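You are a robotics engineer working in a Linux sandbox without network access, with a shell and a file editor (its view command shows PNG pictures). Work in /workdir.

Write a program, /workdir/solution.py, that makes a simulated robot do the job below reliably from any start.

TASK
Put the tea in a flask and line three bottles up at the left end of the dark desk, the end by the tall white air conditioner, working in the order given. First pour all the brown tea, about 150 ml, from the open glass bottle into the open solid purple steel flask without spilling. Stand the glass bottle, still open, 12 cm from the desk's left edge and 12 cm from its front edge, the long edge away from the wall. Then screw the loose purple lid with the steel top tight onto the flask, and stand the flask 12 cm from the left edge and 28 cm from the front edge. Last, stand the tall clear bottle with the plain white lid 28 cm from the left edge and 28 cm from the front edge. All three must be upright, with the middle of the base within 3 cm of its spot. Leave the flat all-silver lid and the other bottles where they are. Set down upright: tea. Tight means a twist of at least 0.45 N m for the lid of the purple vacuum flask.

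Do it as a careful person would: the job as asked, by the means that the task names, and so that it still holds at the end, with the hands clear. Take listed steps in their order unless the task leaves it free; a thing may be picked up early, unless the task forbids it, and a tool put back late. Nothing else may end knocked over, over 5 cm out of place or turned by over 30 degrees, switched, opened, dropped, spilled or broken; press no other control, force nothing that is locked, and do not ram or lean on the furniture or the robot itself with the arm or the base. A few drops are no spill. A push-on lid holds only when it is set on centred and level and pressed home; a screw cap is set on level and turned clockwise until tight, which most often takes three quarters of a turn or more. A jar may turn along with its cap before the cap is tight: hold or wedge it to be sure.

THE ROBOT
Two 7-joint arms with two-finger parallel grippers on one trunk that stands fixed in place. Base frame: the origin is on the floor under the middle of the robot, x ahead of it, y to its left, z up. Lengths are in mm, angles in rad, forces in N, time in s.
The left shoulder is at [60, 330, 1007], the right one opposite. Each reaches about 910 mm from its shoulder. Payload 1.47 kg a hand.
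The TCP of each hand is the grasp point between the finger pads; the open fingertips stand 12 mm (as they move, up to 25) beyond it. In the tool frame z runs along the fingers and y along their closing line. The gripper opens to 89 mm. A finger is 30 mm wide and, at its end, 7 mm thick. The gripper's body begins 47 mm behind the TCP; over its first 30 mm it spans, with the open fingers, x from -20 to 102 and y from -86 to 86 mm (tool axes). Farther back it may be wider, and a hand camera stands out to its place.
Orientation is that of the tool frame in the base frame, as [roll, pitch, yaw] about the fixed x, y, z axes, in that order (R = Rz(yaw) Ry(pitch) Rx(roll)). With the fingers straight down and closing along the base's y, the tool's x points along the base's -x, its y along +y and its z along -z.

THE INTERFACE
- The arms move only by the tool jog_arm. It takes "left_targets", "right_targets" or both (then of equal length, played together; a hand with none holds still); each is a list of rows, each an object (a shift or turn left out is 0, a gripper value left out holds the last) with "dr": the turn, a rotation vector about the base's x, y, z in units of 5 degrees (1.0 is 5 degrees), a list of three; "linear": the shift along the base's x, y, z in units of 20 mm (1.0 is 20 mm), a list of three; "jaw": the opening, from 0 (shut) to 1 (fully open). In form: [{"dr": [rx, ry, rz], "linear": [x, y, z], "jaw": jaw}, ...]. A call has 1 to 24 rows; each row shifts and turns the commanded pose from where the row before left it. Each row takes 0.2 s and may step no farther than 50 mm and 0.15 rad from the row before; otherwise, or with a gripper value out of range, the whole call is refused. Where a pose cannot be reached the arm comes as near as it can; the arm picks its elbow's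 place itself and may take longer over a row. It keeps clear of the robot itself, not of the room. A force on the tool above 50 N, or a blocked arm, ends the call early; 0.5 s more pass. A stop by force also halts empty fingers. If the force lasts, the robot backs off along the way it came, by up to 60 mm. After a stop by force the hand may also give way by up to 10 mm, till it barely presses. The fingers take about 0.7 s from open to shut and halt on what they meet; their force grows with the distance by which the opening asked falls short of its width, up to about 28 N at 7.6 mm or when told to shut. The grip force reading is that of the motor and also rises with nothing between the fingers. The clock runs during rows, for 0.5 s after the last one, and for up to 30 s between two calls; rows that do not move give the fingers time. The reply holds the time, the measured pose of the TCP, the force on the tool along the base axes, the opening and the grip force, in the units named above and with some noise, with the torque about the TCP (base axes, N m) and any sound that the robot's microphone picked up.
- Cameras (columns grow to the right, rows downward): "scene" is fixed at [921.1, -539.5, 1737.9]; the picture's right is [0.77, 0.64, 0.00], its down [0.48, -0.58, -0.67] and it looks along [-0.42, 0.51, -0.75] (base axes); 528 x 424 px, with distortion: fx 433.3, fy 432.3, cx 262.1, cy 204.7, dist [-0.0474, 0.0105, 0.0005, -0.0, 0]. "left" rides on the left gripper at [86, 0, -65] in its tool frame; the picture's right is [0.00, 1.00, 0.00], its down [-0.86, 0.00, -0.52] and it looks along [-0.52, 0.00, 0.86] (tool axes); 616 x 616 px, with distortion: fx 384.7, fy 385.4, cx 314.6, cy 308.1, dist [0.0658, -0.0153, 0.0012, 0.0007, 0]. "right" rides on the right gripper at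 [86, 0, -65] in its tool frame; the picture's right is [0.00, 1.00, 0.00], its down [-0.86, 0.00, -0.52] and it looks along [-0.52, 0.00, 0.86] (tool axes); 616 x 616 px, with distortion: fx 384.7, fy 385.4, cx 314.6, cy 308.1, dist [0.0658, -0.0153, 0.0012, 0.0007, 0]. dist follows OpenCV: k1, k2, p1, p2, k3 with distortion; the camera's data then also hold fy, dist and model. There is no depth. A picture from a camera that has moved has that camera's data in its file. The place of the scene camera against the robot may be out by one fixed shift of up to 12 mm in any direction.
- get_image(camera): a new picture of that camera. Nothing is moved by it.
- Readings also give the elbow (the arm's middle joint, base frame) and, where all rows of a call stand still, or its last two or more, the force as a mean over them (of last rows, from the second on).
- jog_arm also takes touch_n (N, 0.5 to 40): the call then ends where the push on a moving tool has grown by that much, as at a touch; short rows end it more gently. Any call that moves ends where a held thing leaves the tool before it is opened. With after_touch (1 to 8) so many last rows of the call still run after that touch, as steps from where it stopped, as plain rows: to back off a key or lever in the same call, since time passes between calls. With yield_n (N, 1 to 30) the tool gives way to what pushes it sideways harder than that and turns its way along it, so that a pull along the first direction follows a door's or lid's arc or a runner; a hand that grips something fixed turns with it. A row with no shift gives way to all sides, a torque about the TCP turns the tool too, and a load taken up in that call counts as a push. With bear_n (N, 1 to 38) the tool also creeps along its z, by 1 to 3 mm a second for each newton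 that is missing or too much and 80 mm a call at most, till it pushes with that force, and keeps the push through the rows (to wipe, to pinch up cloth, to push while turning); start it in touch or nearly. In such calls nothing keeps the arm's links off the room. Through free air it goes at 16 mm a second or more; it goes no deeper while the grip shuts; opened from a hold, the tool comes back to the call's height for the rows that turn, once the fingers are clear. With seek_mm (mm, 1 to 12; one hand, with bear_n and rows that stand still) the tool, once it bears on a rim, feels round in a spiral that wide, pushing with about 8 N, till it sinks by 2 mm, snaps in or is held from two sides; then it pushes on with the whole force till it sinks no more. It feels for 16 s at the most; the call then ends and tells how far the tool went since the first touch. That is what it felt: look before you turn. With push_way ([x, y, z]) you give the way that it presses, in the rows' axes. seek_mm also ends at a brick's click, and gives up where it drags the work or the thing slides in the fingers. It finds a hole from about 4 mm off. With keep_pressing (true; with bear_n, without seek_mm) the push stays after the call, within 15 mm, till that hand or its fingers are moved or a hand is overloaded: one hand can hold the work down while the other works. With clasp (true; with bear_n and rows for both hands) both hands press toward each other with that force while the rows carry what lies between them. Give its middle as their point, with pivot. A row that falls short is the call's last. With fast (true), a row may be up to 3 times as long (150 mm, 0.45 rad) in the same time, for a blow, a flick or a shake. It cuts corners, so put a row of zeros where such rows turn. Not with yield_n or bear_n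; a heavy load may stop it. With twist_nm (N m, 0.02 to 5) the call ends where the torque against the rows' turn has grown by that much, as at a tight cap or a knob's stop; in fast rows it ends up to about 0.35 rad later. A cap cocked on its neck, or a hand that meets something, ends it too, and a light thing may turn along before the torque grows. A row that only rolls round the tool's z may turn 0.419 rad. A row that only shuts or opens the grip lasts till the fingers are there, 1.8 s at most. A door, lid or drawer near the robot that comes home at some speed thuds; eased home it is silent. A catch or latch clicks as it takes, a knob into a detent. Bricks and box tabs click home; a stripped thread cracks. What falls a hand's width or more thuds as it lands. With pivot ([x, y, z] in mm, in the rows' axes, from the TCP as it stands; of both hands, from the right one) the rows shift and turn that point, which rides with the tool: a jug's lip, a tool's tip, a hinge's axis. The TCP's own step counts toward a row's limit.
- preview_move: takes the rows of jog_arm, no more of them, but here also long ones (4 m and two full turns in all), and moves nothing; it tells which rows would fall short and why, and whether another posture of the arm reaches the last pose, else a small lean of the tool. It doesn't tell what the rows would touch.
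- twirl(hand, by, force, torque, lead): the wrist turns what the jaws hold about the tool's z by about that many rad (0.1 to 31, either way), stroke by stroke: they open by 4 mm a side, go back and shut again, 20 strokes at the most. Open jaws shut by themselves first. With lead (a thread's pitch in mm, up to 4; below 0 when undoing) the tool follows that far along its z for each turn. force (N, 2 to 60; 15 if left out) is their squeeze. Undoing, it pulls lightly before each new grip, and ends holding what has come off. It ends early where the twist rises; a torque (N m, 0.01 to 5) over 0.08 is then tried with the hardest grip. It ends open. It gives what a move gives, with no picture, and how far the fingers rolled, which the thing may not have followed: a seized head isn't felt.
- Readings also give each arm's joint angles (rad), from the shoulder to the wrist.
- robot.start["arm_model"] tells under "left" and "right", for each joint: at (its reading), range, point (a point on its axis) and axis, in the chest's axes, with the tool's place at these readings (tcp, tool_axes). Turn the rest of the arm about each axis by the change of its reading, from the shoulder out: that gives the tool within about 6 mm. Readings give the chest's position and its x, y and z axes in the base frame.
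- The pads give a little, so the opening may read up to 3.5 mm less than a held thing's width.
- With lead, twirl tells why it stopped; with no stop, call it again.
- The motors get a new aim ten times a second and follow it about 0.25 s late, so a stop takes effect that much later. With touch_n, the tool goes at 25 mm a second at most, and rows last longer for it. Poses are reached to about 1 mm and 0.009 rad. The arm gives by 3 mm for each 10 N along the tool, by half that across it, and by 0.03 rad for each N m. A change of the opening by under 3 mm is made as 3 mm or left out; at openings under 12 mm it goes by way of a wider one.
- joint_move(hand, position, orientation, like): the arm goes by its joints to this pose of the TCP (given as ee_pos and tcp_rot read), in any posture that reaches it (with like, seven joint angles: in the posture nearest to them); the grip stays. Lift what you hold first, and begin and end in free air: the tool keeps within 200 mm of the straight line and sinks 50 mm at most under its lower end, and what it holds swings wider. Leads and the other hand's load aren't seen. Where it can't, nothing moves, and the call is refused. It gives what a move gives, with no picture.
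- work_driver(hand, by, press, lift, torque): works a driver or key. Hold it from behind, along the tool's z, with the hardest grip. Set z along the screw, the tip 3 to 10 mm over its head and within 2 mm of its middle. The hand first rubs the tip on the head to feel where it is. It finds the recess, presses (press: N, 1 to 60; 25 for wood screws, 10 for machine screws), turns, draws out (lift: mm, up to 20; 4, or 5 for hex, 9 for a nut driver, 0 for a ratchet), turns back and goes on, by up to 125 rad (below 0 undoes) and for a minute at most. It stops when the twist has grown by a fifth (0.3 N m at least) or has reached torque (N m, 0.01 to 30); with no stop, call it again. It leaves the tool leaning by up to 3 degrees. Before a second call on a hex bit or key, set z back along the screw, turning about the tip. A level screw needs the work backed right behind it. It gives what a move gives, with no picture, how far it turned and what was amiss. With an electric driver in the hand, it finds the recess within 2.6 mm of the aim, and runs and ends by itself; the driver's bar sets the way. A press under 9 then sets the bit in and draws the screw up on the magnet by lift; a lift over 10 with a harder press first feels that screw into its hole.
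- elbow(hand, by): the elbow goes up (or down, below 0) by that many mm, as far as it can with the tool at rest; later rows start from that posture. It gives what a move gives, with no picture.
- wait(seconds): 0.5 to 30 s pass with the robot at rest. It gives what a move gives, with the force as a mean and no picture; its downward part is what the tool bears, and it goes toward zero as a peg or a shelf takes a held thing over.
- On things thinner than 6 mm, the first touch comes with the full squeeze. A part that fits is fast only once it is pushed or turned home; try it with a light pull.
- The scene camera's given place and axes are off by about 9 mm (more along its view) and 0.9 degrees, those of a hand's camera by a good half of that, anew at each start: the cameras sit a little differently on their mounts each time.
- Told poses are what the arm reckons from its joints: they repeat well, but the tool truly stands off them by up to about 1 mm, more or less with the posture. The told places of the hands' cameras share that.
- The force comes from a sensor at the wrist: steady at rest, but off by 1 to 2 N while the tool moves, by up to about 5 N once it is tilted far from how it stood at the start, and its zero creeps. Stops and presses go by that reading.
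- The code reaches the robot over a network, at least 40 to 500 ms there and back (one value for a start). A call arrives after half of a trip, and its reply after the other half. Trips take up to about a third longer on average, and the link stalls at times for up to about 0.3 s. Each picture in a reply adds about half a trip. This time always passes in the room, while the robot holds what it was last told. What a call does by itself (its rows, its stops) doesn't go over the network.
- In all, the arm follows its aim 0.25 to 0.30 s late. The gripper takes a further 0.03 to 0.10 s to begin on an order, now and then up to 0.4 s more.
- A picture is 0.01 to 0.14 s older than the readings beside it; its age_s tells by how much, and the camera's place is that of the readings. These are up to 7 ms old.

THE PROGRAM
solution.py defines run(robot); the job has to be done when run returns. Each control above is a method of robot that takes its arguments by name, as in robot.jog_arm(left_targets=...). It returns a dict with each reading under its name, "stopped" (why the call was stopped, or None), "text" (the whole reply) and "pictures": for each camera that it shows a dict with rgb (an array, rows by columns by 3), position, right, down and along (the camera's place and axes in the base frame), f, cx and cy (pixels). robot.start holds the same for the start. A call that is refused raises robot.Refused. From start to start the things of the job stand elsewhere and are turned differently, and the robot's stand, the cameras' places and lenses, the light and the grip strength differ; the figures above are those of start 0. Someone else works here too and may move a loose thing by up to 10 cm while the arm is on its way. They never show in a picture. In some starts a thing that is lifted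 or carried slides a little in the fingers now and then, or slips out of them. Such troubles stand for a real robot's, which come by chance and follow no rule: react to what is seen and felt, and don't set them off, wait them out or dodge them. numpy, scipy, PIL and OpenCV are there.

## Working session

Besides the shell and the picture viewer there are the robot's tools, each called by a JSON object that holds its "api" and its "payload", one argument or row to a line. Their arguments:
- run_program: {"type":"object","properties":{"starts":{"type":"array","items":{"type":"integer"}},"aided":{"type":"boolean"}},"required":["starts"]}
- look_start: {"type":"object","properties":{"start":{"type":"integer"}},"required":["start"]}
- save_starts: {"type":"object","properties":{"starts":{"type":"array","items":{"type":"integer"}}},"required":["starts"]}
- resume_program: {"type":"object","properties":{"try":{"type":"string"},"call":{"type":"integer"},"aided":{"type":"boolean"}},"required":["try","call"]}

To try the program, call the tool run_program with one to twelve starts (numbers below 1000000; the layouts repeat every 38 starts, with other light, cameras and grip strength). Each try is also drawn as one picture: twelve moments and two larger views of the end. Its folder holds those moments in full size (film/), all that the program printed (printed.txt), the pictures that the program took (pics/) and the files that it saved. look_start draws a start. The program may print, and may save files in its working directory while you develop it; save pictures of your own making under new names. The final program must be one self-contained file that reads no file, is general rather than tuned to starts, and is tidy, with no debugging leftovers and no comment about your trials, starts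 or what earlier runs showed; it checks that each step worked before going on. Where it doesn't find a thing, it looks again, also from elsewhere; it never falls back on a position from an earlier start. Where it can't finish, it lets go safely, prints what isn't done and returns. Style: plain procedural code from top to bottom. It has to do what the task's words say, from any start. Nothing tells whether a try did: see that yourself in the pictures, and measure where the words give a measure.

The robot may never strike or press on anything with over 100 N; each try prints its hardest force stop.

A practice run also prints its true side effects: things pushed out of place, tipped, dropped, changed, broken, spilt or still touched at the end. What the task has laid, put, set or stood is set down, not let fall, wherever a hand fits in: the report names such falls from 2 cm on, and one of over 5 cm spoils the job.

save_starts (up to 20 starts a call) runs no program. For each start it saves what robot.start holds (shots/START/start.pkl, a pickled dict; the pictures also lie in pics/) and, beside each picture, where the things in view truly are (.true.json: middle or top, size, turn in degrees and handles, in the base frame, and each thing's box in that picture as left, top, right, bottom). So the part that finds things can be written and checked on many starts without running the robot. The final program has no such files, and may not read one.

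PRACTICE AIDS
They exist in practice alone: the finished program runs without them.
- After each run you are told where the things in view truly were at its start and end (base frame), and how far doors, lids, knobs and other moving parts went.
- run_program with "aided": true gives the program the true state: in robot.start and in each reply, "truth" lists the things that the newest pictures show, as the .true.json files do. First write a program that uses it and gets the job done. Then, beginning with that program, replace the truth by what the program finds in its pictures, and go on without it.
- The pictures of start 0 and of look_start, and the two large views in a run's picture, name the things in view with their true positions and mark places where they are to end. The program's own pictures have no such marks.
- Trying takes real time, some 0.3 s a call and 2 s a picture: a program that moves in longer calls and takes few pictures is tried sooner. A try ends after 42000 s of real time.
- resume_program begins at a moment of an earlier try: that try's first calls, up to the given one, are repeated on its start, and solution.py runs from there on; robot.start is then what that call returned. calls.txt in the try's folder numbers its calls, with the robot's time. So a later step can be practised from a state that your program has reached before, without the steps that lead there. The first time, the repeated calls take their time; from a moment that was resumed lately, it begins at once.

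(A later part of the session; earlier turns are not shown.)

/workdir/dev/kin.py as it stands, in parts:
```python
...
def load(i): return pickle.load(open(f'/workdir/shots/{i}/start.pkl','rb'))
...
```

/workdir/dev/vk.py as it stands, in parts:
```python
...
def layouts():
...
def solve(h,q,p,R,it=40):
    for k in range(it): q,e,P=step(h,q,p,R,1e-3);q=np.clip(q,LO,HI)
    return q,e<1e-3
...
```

View /workdir/dev/z.png

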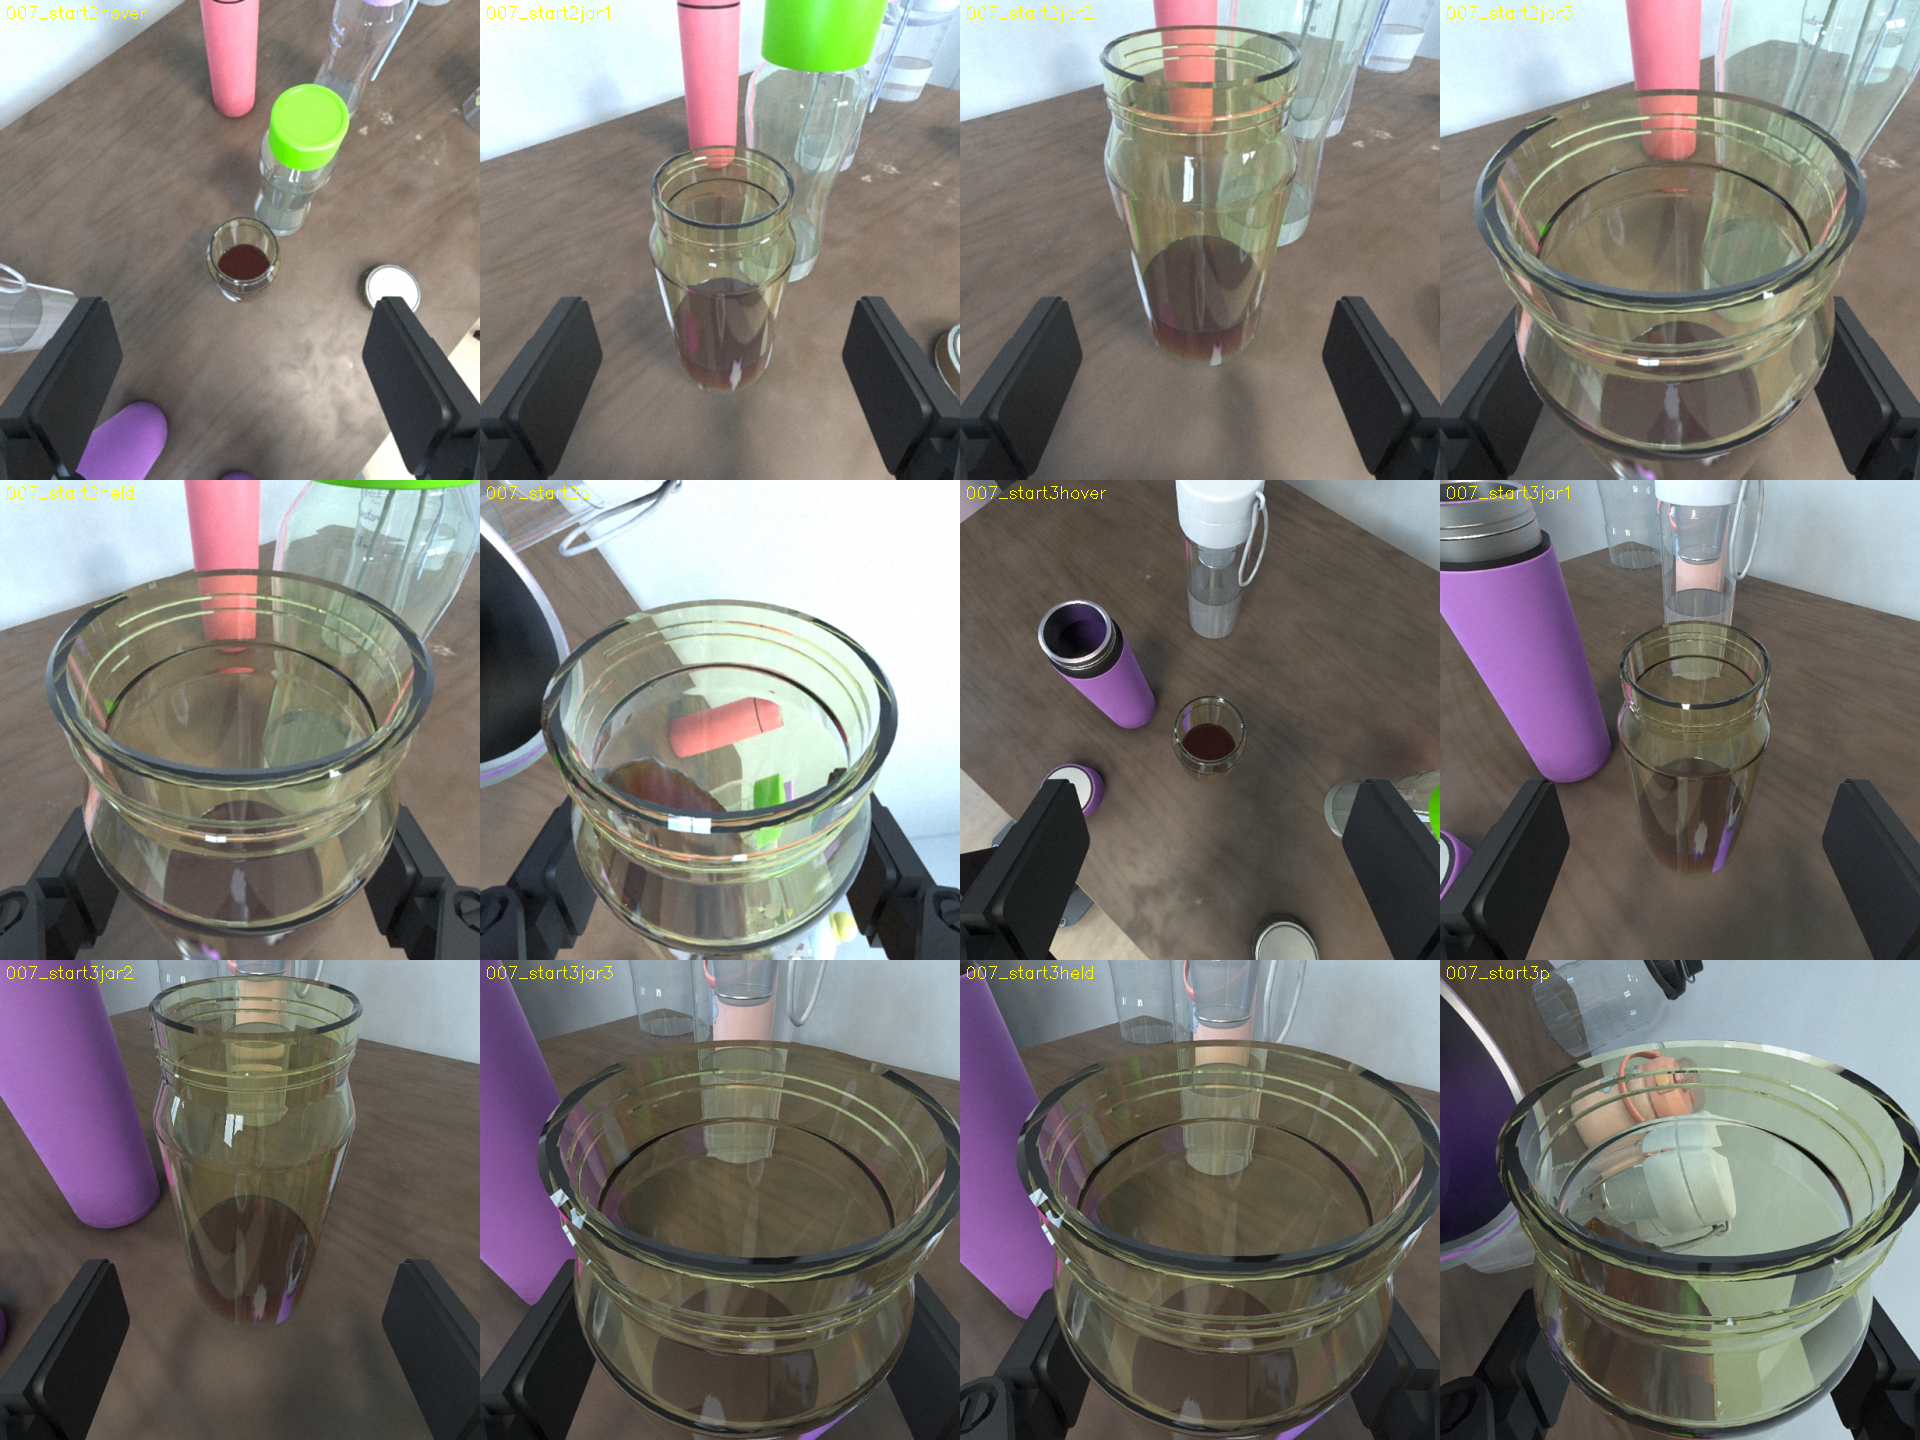

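```bash
mkdir -p /workdir/dev/p && cd /workdir/dev/p && cat > 0head.py <<'E'
"""Pour the tea into the flask, close the flask, and line three bottles up at the desk's left end.

Lengths are in mm and angles in rad. A pose is a pair (position, rotation matrix) in the base frame.
The place of a thing is the middle of its base.
"""
import cv2
import numpy as np
from scipy.spatial.transform import Rotation

UP = np.array([0., 0., 1.])
DESK = 875.       # height of the desk top
HOVER = 330.      # height over the desk at which a hand passes over every bottle
OTHER = {'left': 'right', 'right': 'left'}
SIDE = {'left': 1, 'right': -1}

# Radius and height of the things.
SIZE = {'jar': (39, 162), 'flask': (35, 204), 'lid': (35, 36), 'closed flask': (35, 220),
        'clear bottle': (48, 228), 'green bottle': (42, 219)}
# How a thing is held: height of the TCP, how far it stays short of the axis, downward pitch of the fingers,
# and the width between them.
GRASP = {'jar': (95, 7, .26, 77), 'flask': (75, 8, .17, 68), 'lid': (25, 0, np.pi / 2, 68),
         'closed flask': (194, 3, .85, 68), 'clear bottle': (92, 7, .1, 77)}
# Distances of the spots from the desk's front edge and left edge.
SPOT = {'jar': (120, 120), 'closed flask': (280, 120), 'clear bottle': (280, 280)}

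robot = None
now = {}          # the latest readings
at = {}           # where each thing stands
desk = {}         # the desk's front left corner, and the directions 'back' and 'right' along its edges
held = {}         # what each hand holds


# ---------------------------------------------------------------- geometry

def turn(axis, angle):
    return Rotation.from_rotvec(np.asarray(axis, float) * np.asarray(angle, float)[..., None]).as_matrix()


def turn_between(a, b):
    return Rotation.from_matrix(b @ np.swapaxes(a, -1, -2)).as_rotvec()


def apply(matrix, vector):
    return (matrix @ np.asarray(vector, float)[..., None])[..., 0]


def heading(yaw):
    return np.stack([np.cos(yaw), np.sin(yaw), np.zeros_like(yaw)], -1)


def aim(yaw, pitch):
    """Tool axes with the fingers along the heading, pitched down, closing level, the camera on top."""
    return turn(UP, yaw) @ turn([0, 1, 0], pitch) @ np.array([[0, 0, 1.], [0, -1, 0], [1, 0, 0]])


def above(point, height):
    return point * [1, 1, 0] + (DESK + height) * UP


def apart(a, b):
    return np.linalg.norm((a - b)[:2])


def shoulder(hand):
    return np.array([60., 330. * SIDE[hand], 1007.])


def bearing(hand, point):
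    x, y, _ = point - shoulder(hand)
    return np.arctan2(y, x)


def on_desk(from_front, from_left):
    return desk['corner'] + from_front * desk['back'] + from_left * desk['right']


E
cat > 2plan.py <<'E'
# ---------------------------------------------------------------- planning

# Balls (x, y, z, radius in tool axes) that cover the fingers, the camera and the body of a hand.
HAND_BALLS = np.array([
    (0, 53, 5, 15), (0, -53, 5, 15), (0, 58, -25, 15), (0, -58, -25, 15), (0, 72, -55, 16), (0, -72, -55, 16),
    (92, 0, -73, 19), (0, 25, -70, 28), (0, -25, -70, 28), (0, 15, -115, 38), (0, -15, -115, 38),
    (-45, 0, -80, 18), (-45, 0, -103, 18), (0, 0, -165, 42), (0, 0, -210, 48), (0, 0, -250, 52)], float)
RADII = np.r_[HAND_BALLS[:, 3], 55, 55, 50, 45, 50, 55, 65, 58, 58, 55]


def forward(hand, joints):
    """For a batch of postures: the TCP, the tool axes, and a point on and the axis of each joint."""
    model = robot.start['arm_model'][hand]
    rot = np.tile(np.array(now['chest axes']).T, (len(joints), 1, 1))
    shift = np.array(now['chest position'])
    points, axes = [], []
    for i, (point, axis) in enumerate(zip(np.array(model['point']), np.array(model['axis']))):
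        axis = axis / np.linalg.norm(axis)
        points.append(rot @ point + shift)
        axes.append(rot @ axis)
        cross = np.cross(np.eye(3), axis)
        angle = (joints[:, i] - model['at'][i])[:, None, None]
        rot = rot @ (np.eye(3) + np.sin(angle) * cross + (1 - np.cos(angle)) * (cross @ cross))
        shift = points[-1] - rot @ point
    return rot @ model['tcp'] + shift, rot @ np.array(model['tool_axes']).T, np.stack(points, 1), np.stack(axes, 1)


def follow(hand, joints, position, rot, damping=1e-4):
    """The least joint motion toward a pose, as the arm itself makes it, and how far off the pose was."""
    tcp, tool, points, axes = forward(hand, joints)
    error = np.c_[(position - tcp) / 300, turn_between(tool, rot)]
    jac = np.concatenate([np.cross(axes, tcp[:, None] - points) / 300, axes], 2)
    step = apply(jac, np.linalg.solve(jac.transpose(0, 2, 1) @ jac + damping * np.eye(6), error[..., None])[..., 0])
    return joints + step / np.maximum(1, 2 * np.abs(step).max(1))[:, None], 300 * np.linalg.norm(error, axis=1)


def balls(hand, joints):
    """Middles of the balls that cover the hand and the arm; their sizes are RADII."""
    tcp, tool, points, axes = forward(hand, joints)
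    elbow, wrist, forearm, hinge = points[:, 3], points[:, 4], axes[:, 4], axes[:, 5]
    forearm = forearm * np.sign(((wrist - elbow) * forearm).sum(1))[:, None]
    arm = [wrist + 25 * hinge, wrist - 55 * hinge, wrist - 80 * forearm - 55 * hinge,
           wrist - 140 * forearm - 45 * hinge, wrist - 190 * forearm, wrist - 260 * forearm,
           elbow, elbow + 50 * axes[:, 3], elbow - 50 * axes[:, 3], (elbow + points[:, 0]) / 2]
    return np.concatenate([tcp[:, None] + HAND_BALLS[:, :3] @ tool.transpose(0, 2, 1), np.stack(arm, 1)], 1)


def obstacles(hand, ignore):
    """Rows of x, y, lowest z, highest z, radius, padding: the things, the mast, the arms' feet, the other arm."""
    rows = [(*place[:2], 0, DESK + SIZE[name][1], SIZE[name][0], 0) for name, place in at.items()
            if name not in ignore and name not in held.values()]
    rows += [(0, 0, 0, 2000, 35, 0)] + [(*shoulder(h)[:2], 0, 1050, 60, 0) for h in SIDE]
    if 'arm' not in ignore:
        rows += [(*ball, ball[2], 0, radius + 10)
                 for ball, radius in zip(balls(OTHER[hand], posture(OTHER[hand])[None])[0], RADII)]
    return np.array(rows)


def room(hand, joints, around):
    """The least margin of each posture: to obstacles, to the desk, to the joint limits and to full stretch."""
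    low, high = np.array(robot.start['arm_model'][hand]['range']).T
    ball = balls(hand, joints)
    x, y, z = ball.transpose(2, 0, 1)[..., None]
    beside = np.maximum(np.hypot(x - around[:, 0], y - around[:, 1]) - around[:, 4], 0)
    over = np.maximum(np.maximum(around[:, 2] - z, z - around[:, 3]), 0)
    gap = (np.hypot(beside, over) - around[:, 5] - RADII[:, None]).min((1, 2))
    before_desk = np.maximum((desk['corner'] - ball) @ desk['back'], 0) if desk else 0
    to_desk = (np.hypot(np.maximum(ball[..., 2] - DESK, 0), before_desk) - RADII)[:, 6:].min(1)
    to_limit = 100 * np.minimum(joints - low, high - joints).min(1)
    return np.min([gap, to_desk, to_limit, 100 * (joints[:, 3] - .5)], 0)


def plan(hand, way, ranges, ignore=(), swing=True, tries=1500):
    """Choose the numbers, within their ranges, for which way(*numbers) leaves the arm the most room.

    With swing, the arm may take any posture at the way's first pose; else it goes on from the one it has.
    Returns the numbers and that first posture, or None if there is no safe choice.
    """
    random = np.random.default_rng(int(now['time'] * 10))
    low, high = np.array(robot.start['arm_model'][hand]['range']).T
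    choices = random.uniform(*np.array(ranges, float).T, (tries, len(ranges)))
    poses = [(np.broadcast_to(p, (tries, 3)), np.broadcast_to(r, (tries, 3, 3)))
             for p, r in ([] if swing else [pose(hand)]) + way(*choices.T)]
    around = obstacles(hand, ignore)
    first = np.tile(posture(hand), (tries, 1))
    cost, live = np.zeros(tries), np.arange(tries)
    if swing:
        first[tries // 4:] = random.uniform([-1.8, -1.2, -1.8, 1, -3, -1.5, -3], [1.8, 1.2, 1.8, 2.8, 3, 2.5, 3],
                                            (tries - tries // 4, 7))
        for _ in range(25):
            first, miss = follow(hand, first, *poses[0], damping=1e-3)
            first = np.clip(first, low + .15, high - .15)
        cost += .02 * np.linalg.norm(first - posture(hand), axis=1)
        live, everything = live[miss < 2], obstacles(hand, ())
        for part in np.linspace(1, .125, 8):
            if len(live):
                margin = room(hand, posture(hand) + part * (first[live] - posture(hand)), everything)
                cost[live] += np.exp(-margin / 20)
                live = live[margin > 10]
    joints = first.copy()
    for (p0, r0), (p1, r1) in zip(poses, poses[1:]):
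        spin = turn_between(r0, r1)
        steps = int(max(np.linalg.norm(p1 - p0, axis=1).mean() / 25, np.linalg.norm(spin, axis=1).mean() / .1)) + 1
        for part in np.arange(1, steps + 1) / steps:
            if len(live):
                target = p0[live] + part * (p1 - p0)[live], turn(spin[live], part) @ r0[live]
                joints[live], miss = follow(hand, follow(hand, joints[live], *target)[0], *target)
                margin = room(hand, joints[live], around)
                cost[live] += np.exp(-margin / 12)
                live = live[(margin > 3) & (miss < 10)]
    if not len(live):
        return None
    best = live[np.argmin(cost[live])]
    return choices[best], first[best]


# ---------------------------------------------------------------- moving

def pose(hand):
    return np.array(now[hand + '_ee_pos']), Rotation.from_euler('xyz', now[hand + '_tcp_rot']).as_matrix()


def posture(hand):
    return np.array(now[hand + '_joint angles'])


def move(hand, poses, step=25, spin=.1, **options):
    """Go through the poses on straight lines. Returns whether the hand got to the last one."""
    position, rot = pose(hand)
    rows = []
    for next_position, next_rot in poses:
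        shift, rotation = next_position - position, turn_between(rot, next_rot)
        count = int(max(np.linalg.norm(shift) / step, np.linalg.norm(rotation) / spin)) + 1
        rows += [{'linear': (shift / count / 20).tolist(), 'dr': (np.degrees(rotation) / count / 5).tolist()}] * count
        position, rot = next_position, next_rot
    for i in range(0, len(rows), 24):
        now.update(robot.jog_arm(**{hand + '_targets': rows[i:i + 24]}, **options))
        if now['stopped']:
            return False
    return np.linalg.norm(pose(hand)[0] - position) < 5 and np.linalg.norm(turn_between(pose(hand)[1], rot)) < .05


def shifted(hand, by):
    position, rot = pose(hand)
    return [(position + by, rot)]


def swing_to(hand, way, ranges, ignore=()):
    """Plan a way, and go to its first pose in the posture that suits the rest. Returns the numbers chosen."""
    for _ in range(3):
        planned = plan(hand, way, ranges, ignore)
        if planned is None:
            continue
        choice, joints = planned
        position, rot = way(*choice)[0]
        try:
            now.update(robot.joint_move(hand=hand, position=position.tolist(), like=joints.tolist(),
                                        orientation=Rotation.from_matrix(rot).as_euler('xyz').tolist()))
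        except robot.Refused:
            continue
        if np.abs(posture(hand) - joints).max() < .3 and move(hand, [(position, rot)]):
            return choice
    return None


def set_jaw(hand, opening):
    now.update(robot.jog_arm(**{hand + '_targets': [{'jaw': opening}]}))


def pause(hand, seconds=.6):
    """Rest for a moment. Returns the mean downward load on the hand."""
    now.update(robot.wait(seconds=seconds))
    return -now[hand + '_force'][2]


def park(hand):
    def way(yaw, pitch):
        return [(above(shoulder(hand) + [360, 40 * SIDE[hand], 0], 430), aim(yaw, pitch))]
    if swing_to(hand, way, [(-.4, .4), (.8, 1.5)]) is None:
        raise RuntimeError(f'the {hand} arm could not get out of the way')


def look_from(hand, point, yaws, distance=120, height=380, pitch=.75):
    """Bring a hand's camera to look at a point on the desk. Returns whether it got there."""
    def way(yaw):
        return [(above(point - distance * heading(yaw), height), aim(yaw, pitch))]
    return swing_to(hand, way, [yaws]) is not None


E
cat > 3job.py <<'E'
# ---------------------------------------------------------------- picking and placing

def grasp_pose(name, place, yaw):
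    height, short, pitch, _ = GRASP[name]
    return place + height * UP - short * heading(yaw), aim(yaw, pitch)


def way_in(name, place, yaw):
    """From over the desk down to the grasp of a thing that stands at the place."""
    position, rot = grasp_pose(name, place, yaw)
    ready = position - 70 * rot[..., 2]
    hover = above(ready - 60 * (name == 'lid') * heading(yaw), HOVER), aim(yaw, .8)
    return [hover, (ready + 45 * UP, rot), (ready, rot), (position, rot)]


def way_to(name, place, yaw, lift):
    """Carry a thing to the place, set it down, and leave it."""
    position, rot = grasp_pose(name, place, yaw)
    return [(position + lift * UP, rot)] + way_in(name, place, yaw)[::-1]


def holds(hand):
    return abs(now[hand + '_gripper_width'] - GRASP[held[hand]][3]) < 5


def let_go(hand):
    """Open the fingers, draw them back and rise over the bottles."""
    set_jaw(hand, 1)
    held.pop(hand, None)
    position, rot = pose(hand)
    if position[2] < DESK + HOVER - 30:
        name = min(GRASP, key=lambda n: abs(rot[2, 2] + np.sin(GRASP[n][2])))
        yaw = np.arctan2(rot[0, 1], -rot[1, 1])
        ready = position - 70 * rot[:, 2]
        move(hand, [(ready, rot), (ready + 45 * UP, rot)], touch_n=15)
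        move(hand, [(above(ready - 60 * (name == 'lid') * heading(yaw), HOVER), aim(yaw, .8))])


def approach(hand, name, yaw):
    """Bring the open fingers round a thing, looking after each step. Gives up if the thing is not where it was."""
    planned, passed = at[name], [pose(hand)]
    for stage, part in ((1, .3), (1, .5), (1, 1), (2, 1), (3, .5), (3, 1), (None, 0)):
        if not look(hand, name) or apart(at[name], planned) > 12:
            break
        if stage is None:
            return True
        (p0, r0), (p1, r1) = pose(hand), way_in(name, at[name], yaw)[stage]
        if not move(hand, [(p0 + part * (p1 - p0), turn(turn_between(r0, r1), part) @ r0)], touch_n=12):
            break
        passed.append(pose(hand))
    move(hand, passed[::-1], step=15)
    return False


def pick(hand, name, onward, ranges):
    """Take a thing and lift it a little, in a posture that suits the way onward(*numbers) too.

    Returns whether the hand holds it.
    """
    for _ in range(5):
        def way(yaw, *numbers):
            poses = way_in(name, at[name], yaw)
            return poses + [(poses[-1][0] + 15 * UP, poses[-1][1])] + onward(*numbers)
        straight = bearing(hand, at[name])
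        choice = swing_to(hand, way, [(straight - 1.1, straight + 1.1)] + ranges, ignore=(name,))
        if choice is None:
            return False
        if approach(hand, name, choice[0]):
            empty = pause(hand)
            set_jaw(hand, 0)
            held[hand] = name
            if holds(hand) and move(hand, shifted(hand, 15 * UP), step=5):
                weight = pause(hand) - empty
                if holds(hand) and (weight > 1.2 or name == 'lid'):
                    return True
            let_go(hand)
        find(hand, name)
    return False


def lower(hand, by):
    """Lower what the hand holds till it touches. Returns whether it did."""
    return not move(hand, shifted(hand, -by * UP), step=2, touch_n=4) and holds(hand)


def carry(hand, place, lift):
    """Carry what the hand holds to the place and set it down. Returns whether it stands there, still held."""
    name = held[hand]

    def way(yaw):
        risen = above(pose(hand)[0], GRASP[name][0] + lift), pose(hand)[1]
        return [risen] + way_to(name, place, yaw, lift)
    straight = bearing(hand, place)
    planned = plan(hand, way, [(straight - 1.2, straight + 1.2)], swing=False, tries=200)
    if planned is None:
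        raise RuntimeError(f'there is no clear way for the {name}')
    poses = way(*planned[0])
    position, rot = poses[2]
    arrived = move(hand, poses[:2] + [(position + min(lift, 40) * UP, rot)], step=15) and holds(hand)
    at[name] = above(pose(hand)[0] + GRASP[name][1] * heading(planned[0][0]), 0)
    return arrived and lower(hand, min(lift, 40) + 8)


def stand(hand, name, lift=25, first=None):
    """Stand a thing on its spot, and see that it stands there."""
    spot = on_desk(*SPOT[name])
    straight = bearing(hand, spot)
    for _ in range(4):
        if hand not in held and not pick(hand, name, lambda yaw: way_to(name, spot, yaw, lift),
                                         [(straight - 1.2, straight + 1.2)]):
            break
        carry(hand, spot, lift)
        let_go(hand)
        find(hand, name)
        if apart(at[name], spot) < 15:
            return
    raise RuntimeError(f'the {name} could not be stood on its spot')


# ---------------------------------------------------------------- the tea

def pour_pose(yaw, tilt, slid=0.):
    """The pose that holds the jar's lip over the flask's mouth, or beside it while the tilt is small."""
    height, short, pitch, _ = GRASP['jar']
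    left, tip = heading(yaw + np.pi / 2), turn(-heading(yaw), tilt + 0 * yaw)
    lip = (SIZE['jar'][1] - height - slid) * UP + 30 * left + short * heading(yaw)
    early = max(0, 1.25 - tilt)
    mouth = above(at['flask'], SIZE['flask'][1] + 14 + 10 * early) - (8 + 55 * early) * left
    return mouth - apply(tip, lip), tip @ aim(yaw, pitch)


def way_of_pouring(yaw):
    return [pour_pose(yaw, tilt) for tilt in (0, .6, 1.25, 1.7, 2.15, 1.7, 1.25, .6, 0)]


def pour():
    """Empty the held jar into the flask while the left camera watches. Returns whether it is done."""
    if not look_from('left', at['flask'], (-1.5, -1.0), distance=240, height=HOVER, pitch=.35):
        raise RuntimeError('the flask cannot be watched')
    look('left', 'flask')
    planned = plan('right', way_of_pouring, [(-.5, 1.2)], swing=False, tries=200)
    if planned is None:
        raise RuntimeError('there is no room to pour')
    yaw = planned[0][0]
    move('right', [pour_pose(yaw, 0)], step=15)
    look('left', 'flask')
    look('right', 'jar')
    full = pause('right')
    move('right', [pour_pose(yaw, tilt) for tilt in np.arange(.1, 1.21, .1)], step=15, spin=.11)
    for begin in np.arange(1.2, 2.1, .24):
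        look('left', 'flask')
        look('right', 'jar')
        move('right', [pour_pose(yaw, begin + .02 * k) for k in range(1, 13)])
        pause('right', 1)
    look('right', 'jar')
    move('right', [pour_pose(yaw, tilt) for tilt in np.arange(2.1, -.05, -.1)], step=15, spin=.11)
    print('poured', full - pause('right'))
    look('right', 'jar')
    park('left')
    return True


def serve_tea():
    spot = on_desk(*SPOT['jar'])
    straight = bearing('right', spot)

    def onward(pour_yaw, yaw):
        poses = way_of_pouring(pour_yaw)
        return poses + [(above(poses[-1][0], 335), poses[-1][1])] + way_to('jar', spot, yaw, 240)
    if not pick('right', 'jar', onward, [(-.4, 1.1), (straight - .7, straight + .7)]):
        raise RuntimeError('the jar could not be picked up')
    pour()
    stand('right', 'jar', lift=240)


# ---------------------------------------------------------------- the lid

def work_place(turner):
    """A place on the desk over which the turning hand can stand upright."""
    line = [on_desk(130, from_left) for from_left in range(240, 800, 5)]
    reachable = [place for place in line if apart(place, shoulder(turner)) < 555]
    return min(reachable, key=lambda place: apart(place, at['flask']))


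def close_flask():
    turner, holder = 'left', 'right'
    place = work_place(turner)
    straight = bearing(turner, place)
    waiting = place + 100 * desk['back'] - 200 * SIDE[turner] * desk['right']

    def lid_way(yaw):
        rot = aim(yaw, np.pi / 2)
        clear_of_desk = above(at['lid'] - 60 * heading(bearing(turner, at['lid'])), 120)
        return [(clear_of_desk, rot), (above(place, 260), rot), (above(waiting, 260), rot),
                (above(place, 260), rot), (above(place, 205), rot)]
    park(holder)
    if not pick(turner, 'lid', lid_way, [(straight - 1.2, straight + 1.2)]):
        raise RuntimeError('the lid could not be picked up')
    look(turner, 'lid')
    yaw = plan(turner, lid_way, [(straight - 1.5, straight + 1.5)], swing=False, tries=200)[0][0]
    move(turner, lid_way(yaw)[:3], step=15)
    straight = bearing(holder, place)
    if not pick(holder, 'flask', lambda yaw: way_to('flask', place, yaw, 20), [(straight - 1, straight + 1)]):
        raise RuntimeError('the flask could not be picked up')
    carry(holder, place, 20)
    look(holder, 'flask')
    look(turner, 'flask')
    rot = aim(yaw, np.pi / 2)
    move(turner, [(above(at['flask'] + 75 * heading(yaw), 260), rot)], step=15)
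    look(turner, 'flask')
    move(turner, [(above(at['flask'], 250), rot)], step=15)
    look(turner, 'lid')
    lower(turner, 45)
    now.update(robot.jog_arm(**{turner + '_targets': [{}] * 5}, bear_n=8))
    look(turner, 'lid')
    for _ in range(4):
        now.update(robot.twirl(hand=turner, by=6., force=25, torque=.7, lead=3))
        if now['fingers rolled'] < 5.8:
            break
    look(turner, 'lid')
    let_go(turner)
    at['closed flask'] = at.pop('flask')
    del at['lid']
    look(turner, 'closed flask')
    park(turner)
    let_go(holder)
    park(holder)


def run(given_robot):
    global robot
    robot = given_robot
    now.update(robot.start)
    survey()
    serve_tea()
    close_flask()
    stand('left', 'closed flask')
    park('left')
    stand('right', 'clear bottle')
    park('right')
E
cat > 1see_aided.py <<'E'
def look(hand, name):
    now.update(robot.get_image(camera=hand))
    TAG[-1].append(name)
    if name in held.values() and name!='flask': return True
    n = 'flask' if name == 'closed flask' else name
    if n in SEEN:
        at[name] = np.r_[LAST[n][:2], DESK]
        return True
    print('      NOT SEEN', name)
    return True


def find(hand, name):
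    look(hand, name)


def survey():
    c = np.r_[LAST['clear bottle'][:2], DESK]
    desk.update(corner=c + [-407, 450, 0], back=np.array([1., 0, 0]), right=np.array([0, -1., 0]))
    at['lid'] = c + [-330, -30, 0]
    at['green bottle'] = c + [-110, -339, 0]
    for n in ('jar', 'flask', 'clear bottle'):
        at[n] = np.r_[LAST[n][:2], DESK]
    park('right')
    for yaws in ((-.2, 0), (-1.3, -1.1)):
        look_from('left', at['flask'], yaws) and look('left', 'flask')
    look_from('left', on_desk(150, 100), (-.1, .1)) and look('left', 'flask')
    park('left')
    for yaws in ((1.1, 1.3), (-.3, -.1)):
        look_from('right', at['flask'], yaws) and look('right', 'flask')


E
cat > 9hooks.py <<'E'


# ================= development hooks
import pickle, time, warnings
warnings.filterwarnings('ignore')
np.set_printoptions(precision=2, suppress=True, linewidth=200)
NAMES = {'yellow glass tea bottle': 'jar', 'purple vacuum flask': 'flask', 'lid of the purple vacuum flask': 'lid',
         'clear bottle with the white lid': 'clear bottle', 'green water bottle': 'green bottle'}
LAST, SEEN, SH, TAG, FULL = {}, set(), [], [], {}
def _watch(r):
    if 'truth' not in r: return
    SEEN.clear()
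    for t in r['truth']:
        if t['name'] in NAMES:
            n = NAMES[t['name']]; c = np.array(t['centre']); SEEN.add(n)
            rel = ''
            for h in ('left', 'right'):
                p, R = np.array(FULL[h + '_ee_pos']), Rotation.from_euler('xyz', FULL[h + '_tcp_rot']).as_matrix()
                if np.linalg.norm(c - p) < 130: rel += f' in {h[0]} {((c - p) @ R).round(1)}'
            if n in LAST and np.abs(c - LAST[n]).max() > 1.5:
                print('      ~', n, c, 'tilt', t['tilt'], 'yaw', t['yaw'], rel, '' if n in held.values() else 'FREE')
            LAST[n] = c
class Spy:
    def __init__(s, r): s.r = r; s.start = r.start; s.Refused = r.Refused; s.n = 0; FULL.update(r.start); _watch(r.start)
    def __getattr__(s, name):
        def call(**kw):
            import sys
            s.n += 1
            who = '>'.join(f for f in [sys._getframe(i).f_code.co_name for i in (3, 2, 1)] if f not in ('run', '_run'))
            try: r = getattr(s.r, name)(**kw)
            except s.Refused as e:
                print(s.n, who, name, 'REFUSED', str(e)[:200]); raise
            FULL.update(r)
            if name == 'get_image':
                TAG.append([who])
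                p = dict(r['pictures'][kw['camera']]); p['rgb'] = cv2.imencode('.png', p['rgb'])[1]
                SH.append(dict(n=s.n, tag=TAG[-1], cam=kw['camera'], pic=p, held=dict(held), at=dict(at), truth=r.get('truth'),
                               r={k: v for k, v in FULL.items() if k.startswith(('left', 'right', 'time'))}))
            else:
                h = kw.get('hand') or ('left' if 'left_targets' in kw else 'right' if 'right_targets' in kw else s.h)
                s.h = h
                extra = [l for l in r['text'].split('\n') if not l.startswith(('time', 'left_', 'right_', 'chest', 'left joints', 'right joints', 'stops so', 'hardest'))]
                extra = [e.replace('the force on the tool changed by as much as was asked', 'TOUCH').split('; the commanded')[0][:260] for e in extra]
                print(s.n, who, h[0], 't%.0f' % r['time'], np.array(r[h + '_ee_pos']).round(1).tolist(), 'q', np.array(r[h + '_joint angles']).round(1).tolist(), 'F', r[h + '_force'], 'w', r[h + '_gripper_width'], *(['T', r[h + '_torque'], r[OTHER[h] + '_torque'], r['fingers rolled']] if name == 'twirl' else []), *extra)
            _watch(r)
            return r
        return call
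_plan = plan
def plan(hand, way, ranges, *a, **k):
    t = time.time(); r = _plan(hand, way, ranges, *a, **k)
    print('   plan', hand, way.__qualname__.split('.')[0], None if r is None else r[0], '%.1fs' % (time.time() - t))
    return r
_run = run
def run(r):
    try: _run(Spy(r))
    finally: pickle.dump(SH, open('shots.pkl', 'wb'))
E
cat > /workdir/dev/mk.sh <<'E'
#!/bin/bash
# mk.sh aided|dev|final
cd /workdir/dev/p
case $1 in
 aided) cat 0head.py 1see_aided.py 2plan.py 3job.py 9hooks.py > /workdir/solution.py;;
 dev) cat 0head.py 2plan.py 1see.py 3job.py 9hooks.py > /workdir/solution.py;;
 final) cat 0head.py 2plan.py 1see.py 3job.py > /workdir/solution.py;;
esac
cp /workdir/solution.py /workdir/dev/sol.py
E
chmod +x /workdir/dev/mk.sh; /workdir/dev/mk.sh aided
cat > /workdir/dev/fake.py <<'E'
"""Kinematic stand-in for the robot, to try the planner on all layouts."""
import sys,pickle,numpy as np,io,contextlib,importlib,time
from scipy.spatial.transform import Rotation
import vk,sol
L=vk.layouts()
INV={v:k for k,v in sol.NAMES.items()}
class Fake:
    class Refused(Exception): pass
    def __init__(s,i,moved=None):
        s.start=dict(pickle.load(open(f'/workdir/shots/{i}/start.pkl','rb')));l=L[i]
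        s.things={n:np.r_[l[k],875.] for n,k in (('jar','tea'),('flask','flask'),('lid','lid'),('clear bottle','clear'),('green bottle','green'))}
        s.q={h:np.array(s.start[h+'_joint angles']) for h in ('left','right')};s.w={'left':89,'right':89};s.t=0;s.grab={};s.worst=[];s.moved=moved
        s.start['truth']=s.truth()
    def truth(s): return [dict(name=INV[n],centre=p.round(1).tolist(),tilt=0,yaw=0) for n,p in s.things.items()]
    def fk(s,h):
        t,T,_,_=sol.forward(h,s.q[h][None]);return t[0],T[0]
    def reply(s,stopped=None):
        s.t+=1.3;r=dict(time=s.t,stopped=stopped,text='')
        for h in s.q:
            t,T=s.fk(h)
            if h in s.grab: s.things[s.grab[h][0]]=t+T@s.grab[h][1]
            r.update({h+'_ee_pos':t.tolist(),h+'_tcp_rot':Rotation.from_matrix(T).as_euler('xyz').tolist(),h+'_joint angles':s.q[h].tolist(),h+'_gripper_width':s.w[h],h+'_force':[0,0,-4*(h in s.grab)],h+'_torque':[0,0,0]})
        r['truth']=s.truth();return r
    def note(s,h):
        ig=[n for n in sol.at if sol.apart(sol.at[n],s.fk(h)[0])<85 and s.fk(h)[0][2]<875+330 and not (n=='flask' and sol.held.get(h)=='jar')]
        if len(sol.held)==2: ig.append('arm')
        s.worst.append((sol.room(h,s.q[h][None],sol.obstacles(h,ig))[0].round(),h,'>'.join(sys._getframe(k).f_code.co_name for k in (6,5,4))))
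    def jog_arm(s,touch_n=None,bear_n=None,**kw):
        (k,rows),=kw.items();h=k.split('_')[0];p,R=s.fk(h)
        for row in rows:
            p=p+20*np.array(row.get('linear',[0,0,0]));R=Rotation.from_rotvec(np.radians(5)*np.array(row.get('dr',[0,0,0]))).as_matrix()@R
            for _ in range(3): s.q[h]=sol.follow(h,s.q[h][None],p,R)[0][0]
            s.note(h)
            if 'jaw' in row:
                if row['jaw']==0:
                    n=min((n for n in s.things if not(n=='lid' and s.things[n][2]>1000)),key=lambda n:np.linalg.norm((s.things[n]-p)[:2]));s.grab[h]=(n,(s.things[n]-p)@R);s.w[h]=77 if n in('jar','clear bottle') else 68
                else: s.grab.pop(h,None);s.w[h]=89
            if touch_n==4 and h in s.grab and (p+R@s.grab[h][1])[2]<875+(192 if s.grab[h][0]=='lid' else 0): return s.reply('touch')
        return s.reply()
    def joint_move(s,hand,position,orientation,like):
        s.q[hand]=np.array(like);s.note(hand);return s.reply()
    def wait(s,seconds): return s.reply()
    def twirl(s,**k): return {**s.reply(),'fingers rolled':3}
    def get_image(s,camera): return dict(truth=s.truth(),pictures={camera:dict(rgb=np.zeros((2,2,3),np.uint8))})
if __name__=='__main__':
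  for i in map(int,sys.argv[1:]):
    importlib.reload(sol);f=Fake(i);out=io.StringIO();t=time.time();res='ok'
    with contextlib.redirect_stdout(out):
        try: sol._run(sol.Spy(f))
        except Exception as e: res=repr(e)
    open(f'/tmp/fake{i}.txt','w').write(out.getvalue())
    w={}
    for m,h,who in f.worst: w[h[0]+':'+who]=min(w.get(h[0]+':'+who,99),m)
    print(i,L[i]['corner'],res,'%.0fs'%(time.time()-t),'fails',out.getvalue().count(' None '),{k:int(v) for k,v in w.items() if v<20},flush=True)
E
cd /workdir/dev; OMP_NUM_THREADS=1 python3 fake.py 0 19; grep plan /tmp/fake0.txt
```

```text
0 [393. 300.] RuntimeError('there is no clear way for the jar') 8s fails 1 {'r:serve_tea>pour>move': 4}
19 [293. 350.] RuntimeError('there is no clear way for the jar') 7s fails 1 {'r:pick>approach>move': 16, 'r:serve_tea>pick>set_jaw': 16, 'r:serve_tea>pick>move': 16, 'r:serve_tea>pour>move': 4}
   plan right park [0.4  1.49] 0.6s
   plan left look_from [-0.2] 0.6s
   plan left look_from [-1.11] 0.6s
   plan left look_from [0.06] 0.6s
   plan left park [-0.4   1.46] 0.4s
   plan right look_from [1.1] 0.4s
   plan right look_from [-0.3] 0.4s
   plan right pick [-0.61  0.04  0.39] 1.4s
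   plan left look_from [-1.31] 0.6s
   plan right way_of_pouring [0.14] 0.3s
   plan left park [-0.38  1.43] 0.5s
   plan right carry None 0.2s
```

```bash
cd /workdir/dev; sed -i 's/(8 + 55 \* early)/(8 + 70 * early)/' p/3job.py; ./mk.sh aided; export OMP_NUM_THREADS=1; (python3 fake.py $(seq 0 2 37) > /tmp/a.txt &) ; python3 fake.py $(seq 1 2 37) > /tmp/b.txt; sleep 20; sort -n /tmp/a.txt /tmp/b.txt | cut -c1-260
```

```text
0 [393. 300.] RuntimeError('the left arm could not get out of the way') 17s fails 3 {'r:serve_tea>pour>move': 15, 'l:run>close_flask>move': -4, 'l:close_flask>let_go>move': -144}
1 [393. 300.] RuntimeError('the left arm could not get out of the way') 19s fails 3 {'r:serve_tea>pour>move': 15, 'l:run>close_flask>move': -4, 'l:close_flask>let_go>move': -144}
2 [343. 350.] RuntimeError('there is no clear way for the jar') 8s fails 1 {'r:serve_tea>pour>move': 15}
3 [343. 300.] RuntimeError('the left arm could not get out of the way') 15s fails 3 {'r:pick>approach>move': 13, 'r:serve_tea>pick>set_jaw': 13, 'r:serve_tea>pick>move': 17, 'r:serve_tea>pour>move': 15, 'l:run>close_flask>move': -3, 'l:close_flask>let_go>move'
4 [343. 350.] RuntimeError('there is no clear way for the jar') 9s fails 1 {'r:pick>approach>move': 6, 'r:serve_tea>pour>move': 15}
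5 [343. 300.] RuntimeError('the left arm could not get out of the way') 15s fails 3 {'r:serve_tea>pour>move': 15, 'l:close_flask>let_go>move': -125}
6 [343. 400.] RuntimeError('there is no clear way for the jar') 9s fails 1 {'r:serve_tea>pour>move': 15}
7 [343. 350.] RuntimeError('there is no clear way for the jar') 8s fails 1 {'r:pick>approach>move': 17, 'r:serve_tea>pick>set_jaw': 17, 'r:serve_tea>pick>move': 17, 'r:serve_tea>pour>move': 15}
8 [293. 400.] RuntimeError('the jar could not be picked up') 8s fails 3 {}
9 [393. 300.] ok 20s fails 0 {'r:serve_tea>pour>move': 15, 'l:run>close_flask>move': -87, 'l:close_flask>lower>move': -102, 'l:<module>>run>close_flask': -102, 'l:close_flask>let_go>set_jaw': -102, 'l:close_flask>let_go>move': -92}
10 [343. 350.] RuntimeError('there is no clear way for the jar') 7s fails 1 {'r:pick>approach>move': 18, 'r:serve_tea>pour>move': 15}
11 [343. 350.] RuntimeError('there is no clear way for the jar') 6s fails 1 {'r:pick>approach>move': 15, 'r:serve_tea>pour>move': 15}
12 [343. 350.] RuntimeError('there is no clear way for the jar') 8s fails 1 {'r:pick>approach>move': 6, 'r:serve_tea>pick>set_jaw': 7, 'r:serve_tea>pick>move': 7, 'r:serve_tea>pour>move': 8}
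13 [393. 350.] RuntimeError('there is no clear way for the jar') 8s fails 1 {'r:serve_tea>pick>swing_to': 15, 'r:pick>swing_to>move': 15, 'r:serve_tea>pour>move': 15}
14 [343. 400.] RuntimeError('there is no clear way for the jar') 9s fails 1 {'r:serve_tea>pour>move': 15}
15 [343. 300.] RuntimeError('there is no clear way for the jar') 8s fails 1 {'r:serve_tea>pour>move': 15}
16 [343. 400.] RuntimeError('there is no clear way for the jar') 9s fails 1 {'r:serve_tea>pour>move': 15}
17 [343. 400.] RuntimeError('there is no clear way for the jar') 9s fails 1 {'r:serve_tea>pour>move': 15}
18 [393. 350.] RuntimeError('the left arm could not get out of the way') 15s fails 3 {'r:pick>approach>move': 13, 'r:serve_tea>pick>set_jaw': 13, 'r:serve_tea>pick>move': 17, 'r:serve_tea>pour>move': 15, 'l:close_flask>let_go>move': -125}
19 [293. 350.] RuntimeError('there is no clear way for the jar') 8s fails 1 {'r:pick>approach>move': 5, 'r:serve_tea>pick>set_jaw': 9, 'r:serve_tea>pick>move': 9, 'r:serve_tea>pour>move': 13}
20 [393. 350.] RuntimeError('the left arm could not get out of the way') 16s fails 3 {'r:serve_tea>pour>move': 15, 'l:close_flask>let_go>move': -125}
21 [343. 300.] RuntimeError('there is no clear way for the jar') 9s fails 1 {'r:pick>approach>move': 16, 'r:serve_tea>pick>set_jaw': 16, 'r:serve_tea>pick>move': 19, 'r:serve_tea>pour>move': 15}
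22 [343. 350.] RuntimeError('there is no clear way for the jar') 9s fails 1 {'r:pick>approach>move': 13, 'r:serve_tea>pour>move': 15}
23 [293. 300.] ok 20s fails 0 {'r:pick>approach>move': 13, 'r:serve_tea>pick>set_jaw': 13, 'r:serve_tea>pick>move': 16, 'r:serve_tea>pour>move': 15, 'l:run>close_flask>move': -8, 'l:close_flask>let_go>move': 11}
24 [293. 350.] RuntimeError('there is no clear way for the jar') 8s fails 1 {'r:serve_tea>pour>move': 15}
25 [393. 350.] RuntimeError('there is no clear way for the jar') 9s fails 1 {'r:pick>approach>move': 18, 'r:serve_tea>pour>move': 15}
26 [343. 300.] RuntimeError('there is no clear way for the jar') 10s fails 1 {'r:serve_tea>pour>move': 15}
27 [293. 300.] RuntimeError('there is no clear way for the jar') 9s fails 1 {'r:serve_tea>pour>move': 15}
28 [393. 350.] RuntimeError('the left arm could not get out of the way') 14s fails 3 {'r:serve_tea>pour>move': 15, 'r:stand>carry>move': 15, 'r:carry>lower>move': 14, 'r:stand>let_go>set_jaw': 14, 'r:stand>let_go>move': 8, 'l:run>close_flask>move': -6, 'l:clos
29 [393. 350.] RuntimeError('there is no clear way for the jar') 10s fails 1 {'r:pick>approach>move': 13, 'r:serve_tea>pick>set_jaw': 13, 'r:serve_tea>pick>move': 17, 'r:serve_tea>pour>move': 15}
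30 [343. 350.] RuntimeError('the jar could not be picked up') 11s fails 3 {}
31 [393. 350.] RuntimeError('there is no clear way for the jar') 10s fails 1 {'r:serve_tea>pour>move': 15}
32 [343. 350.] RuntimeError('there is no clear way for the jar') 9s fails 1 {'r:pick>approach>move': 13, 'r:serve_tea>pick>set_jaw': 13, 'r:serve_tea>pick>move': 17, 'r:serve_tea>pour>move': 15}
33 [343. 350.] RuntimeError('there is no clear way for the jar') 9s fails 1 {'r:pick>approach>move': 18, 'r:serve_tea>pour>move': 15}
34 [293. 300.] RuntimeError('there is no clear way for the jar') 10s fails 1 {'r:serve_tea>pour>move': 15}
35 [393. 350.] RuntimeError('there is no clear way for the jar') 7s fails 1 {'r:serve_tea>pour>move': 15}
36 [393. 350.] RuntimeError('the left arm could not get out of the way') 14s fails 3 {'r:serve_tea>pour>move': 15, 'r:stand>carry>move': 15, 'r:carry>lower>move': 14, 'r:stand>let_go>set_jaw': 14, 'r:stand>let_go>move': 6, 'l:close_flask>let_go>move': -116}
37 [293. 350.] RuntimeError('there is no clear way for the jar') 9s fails 1 {'r:serve_tea>pour>move': 15}
```

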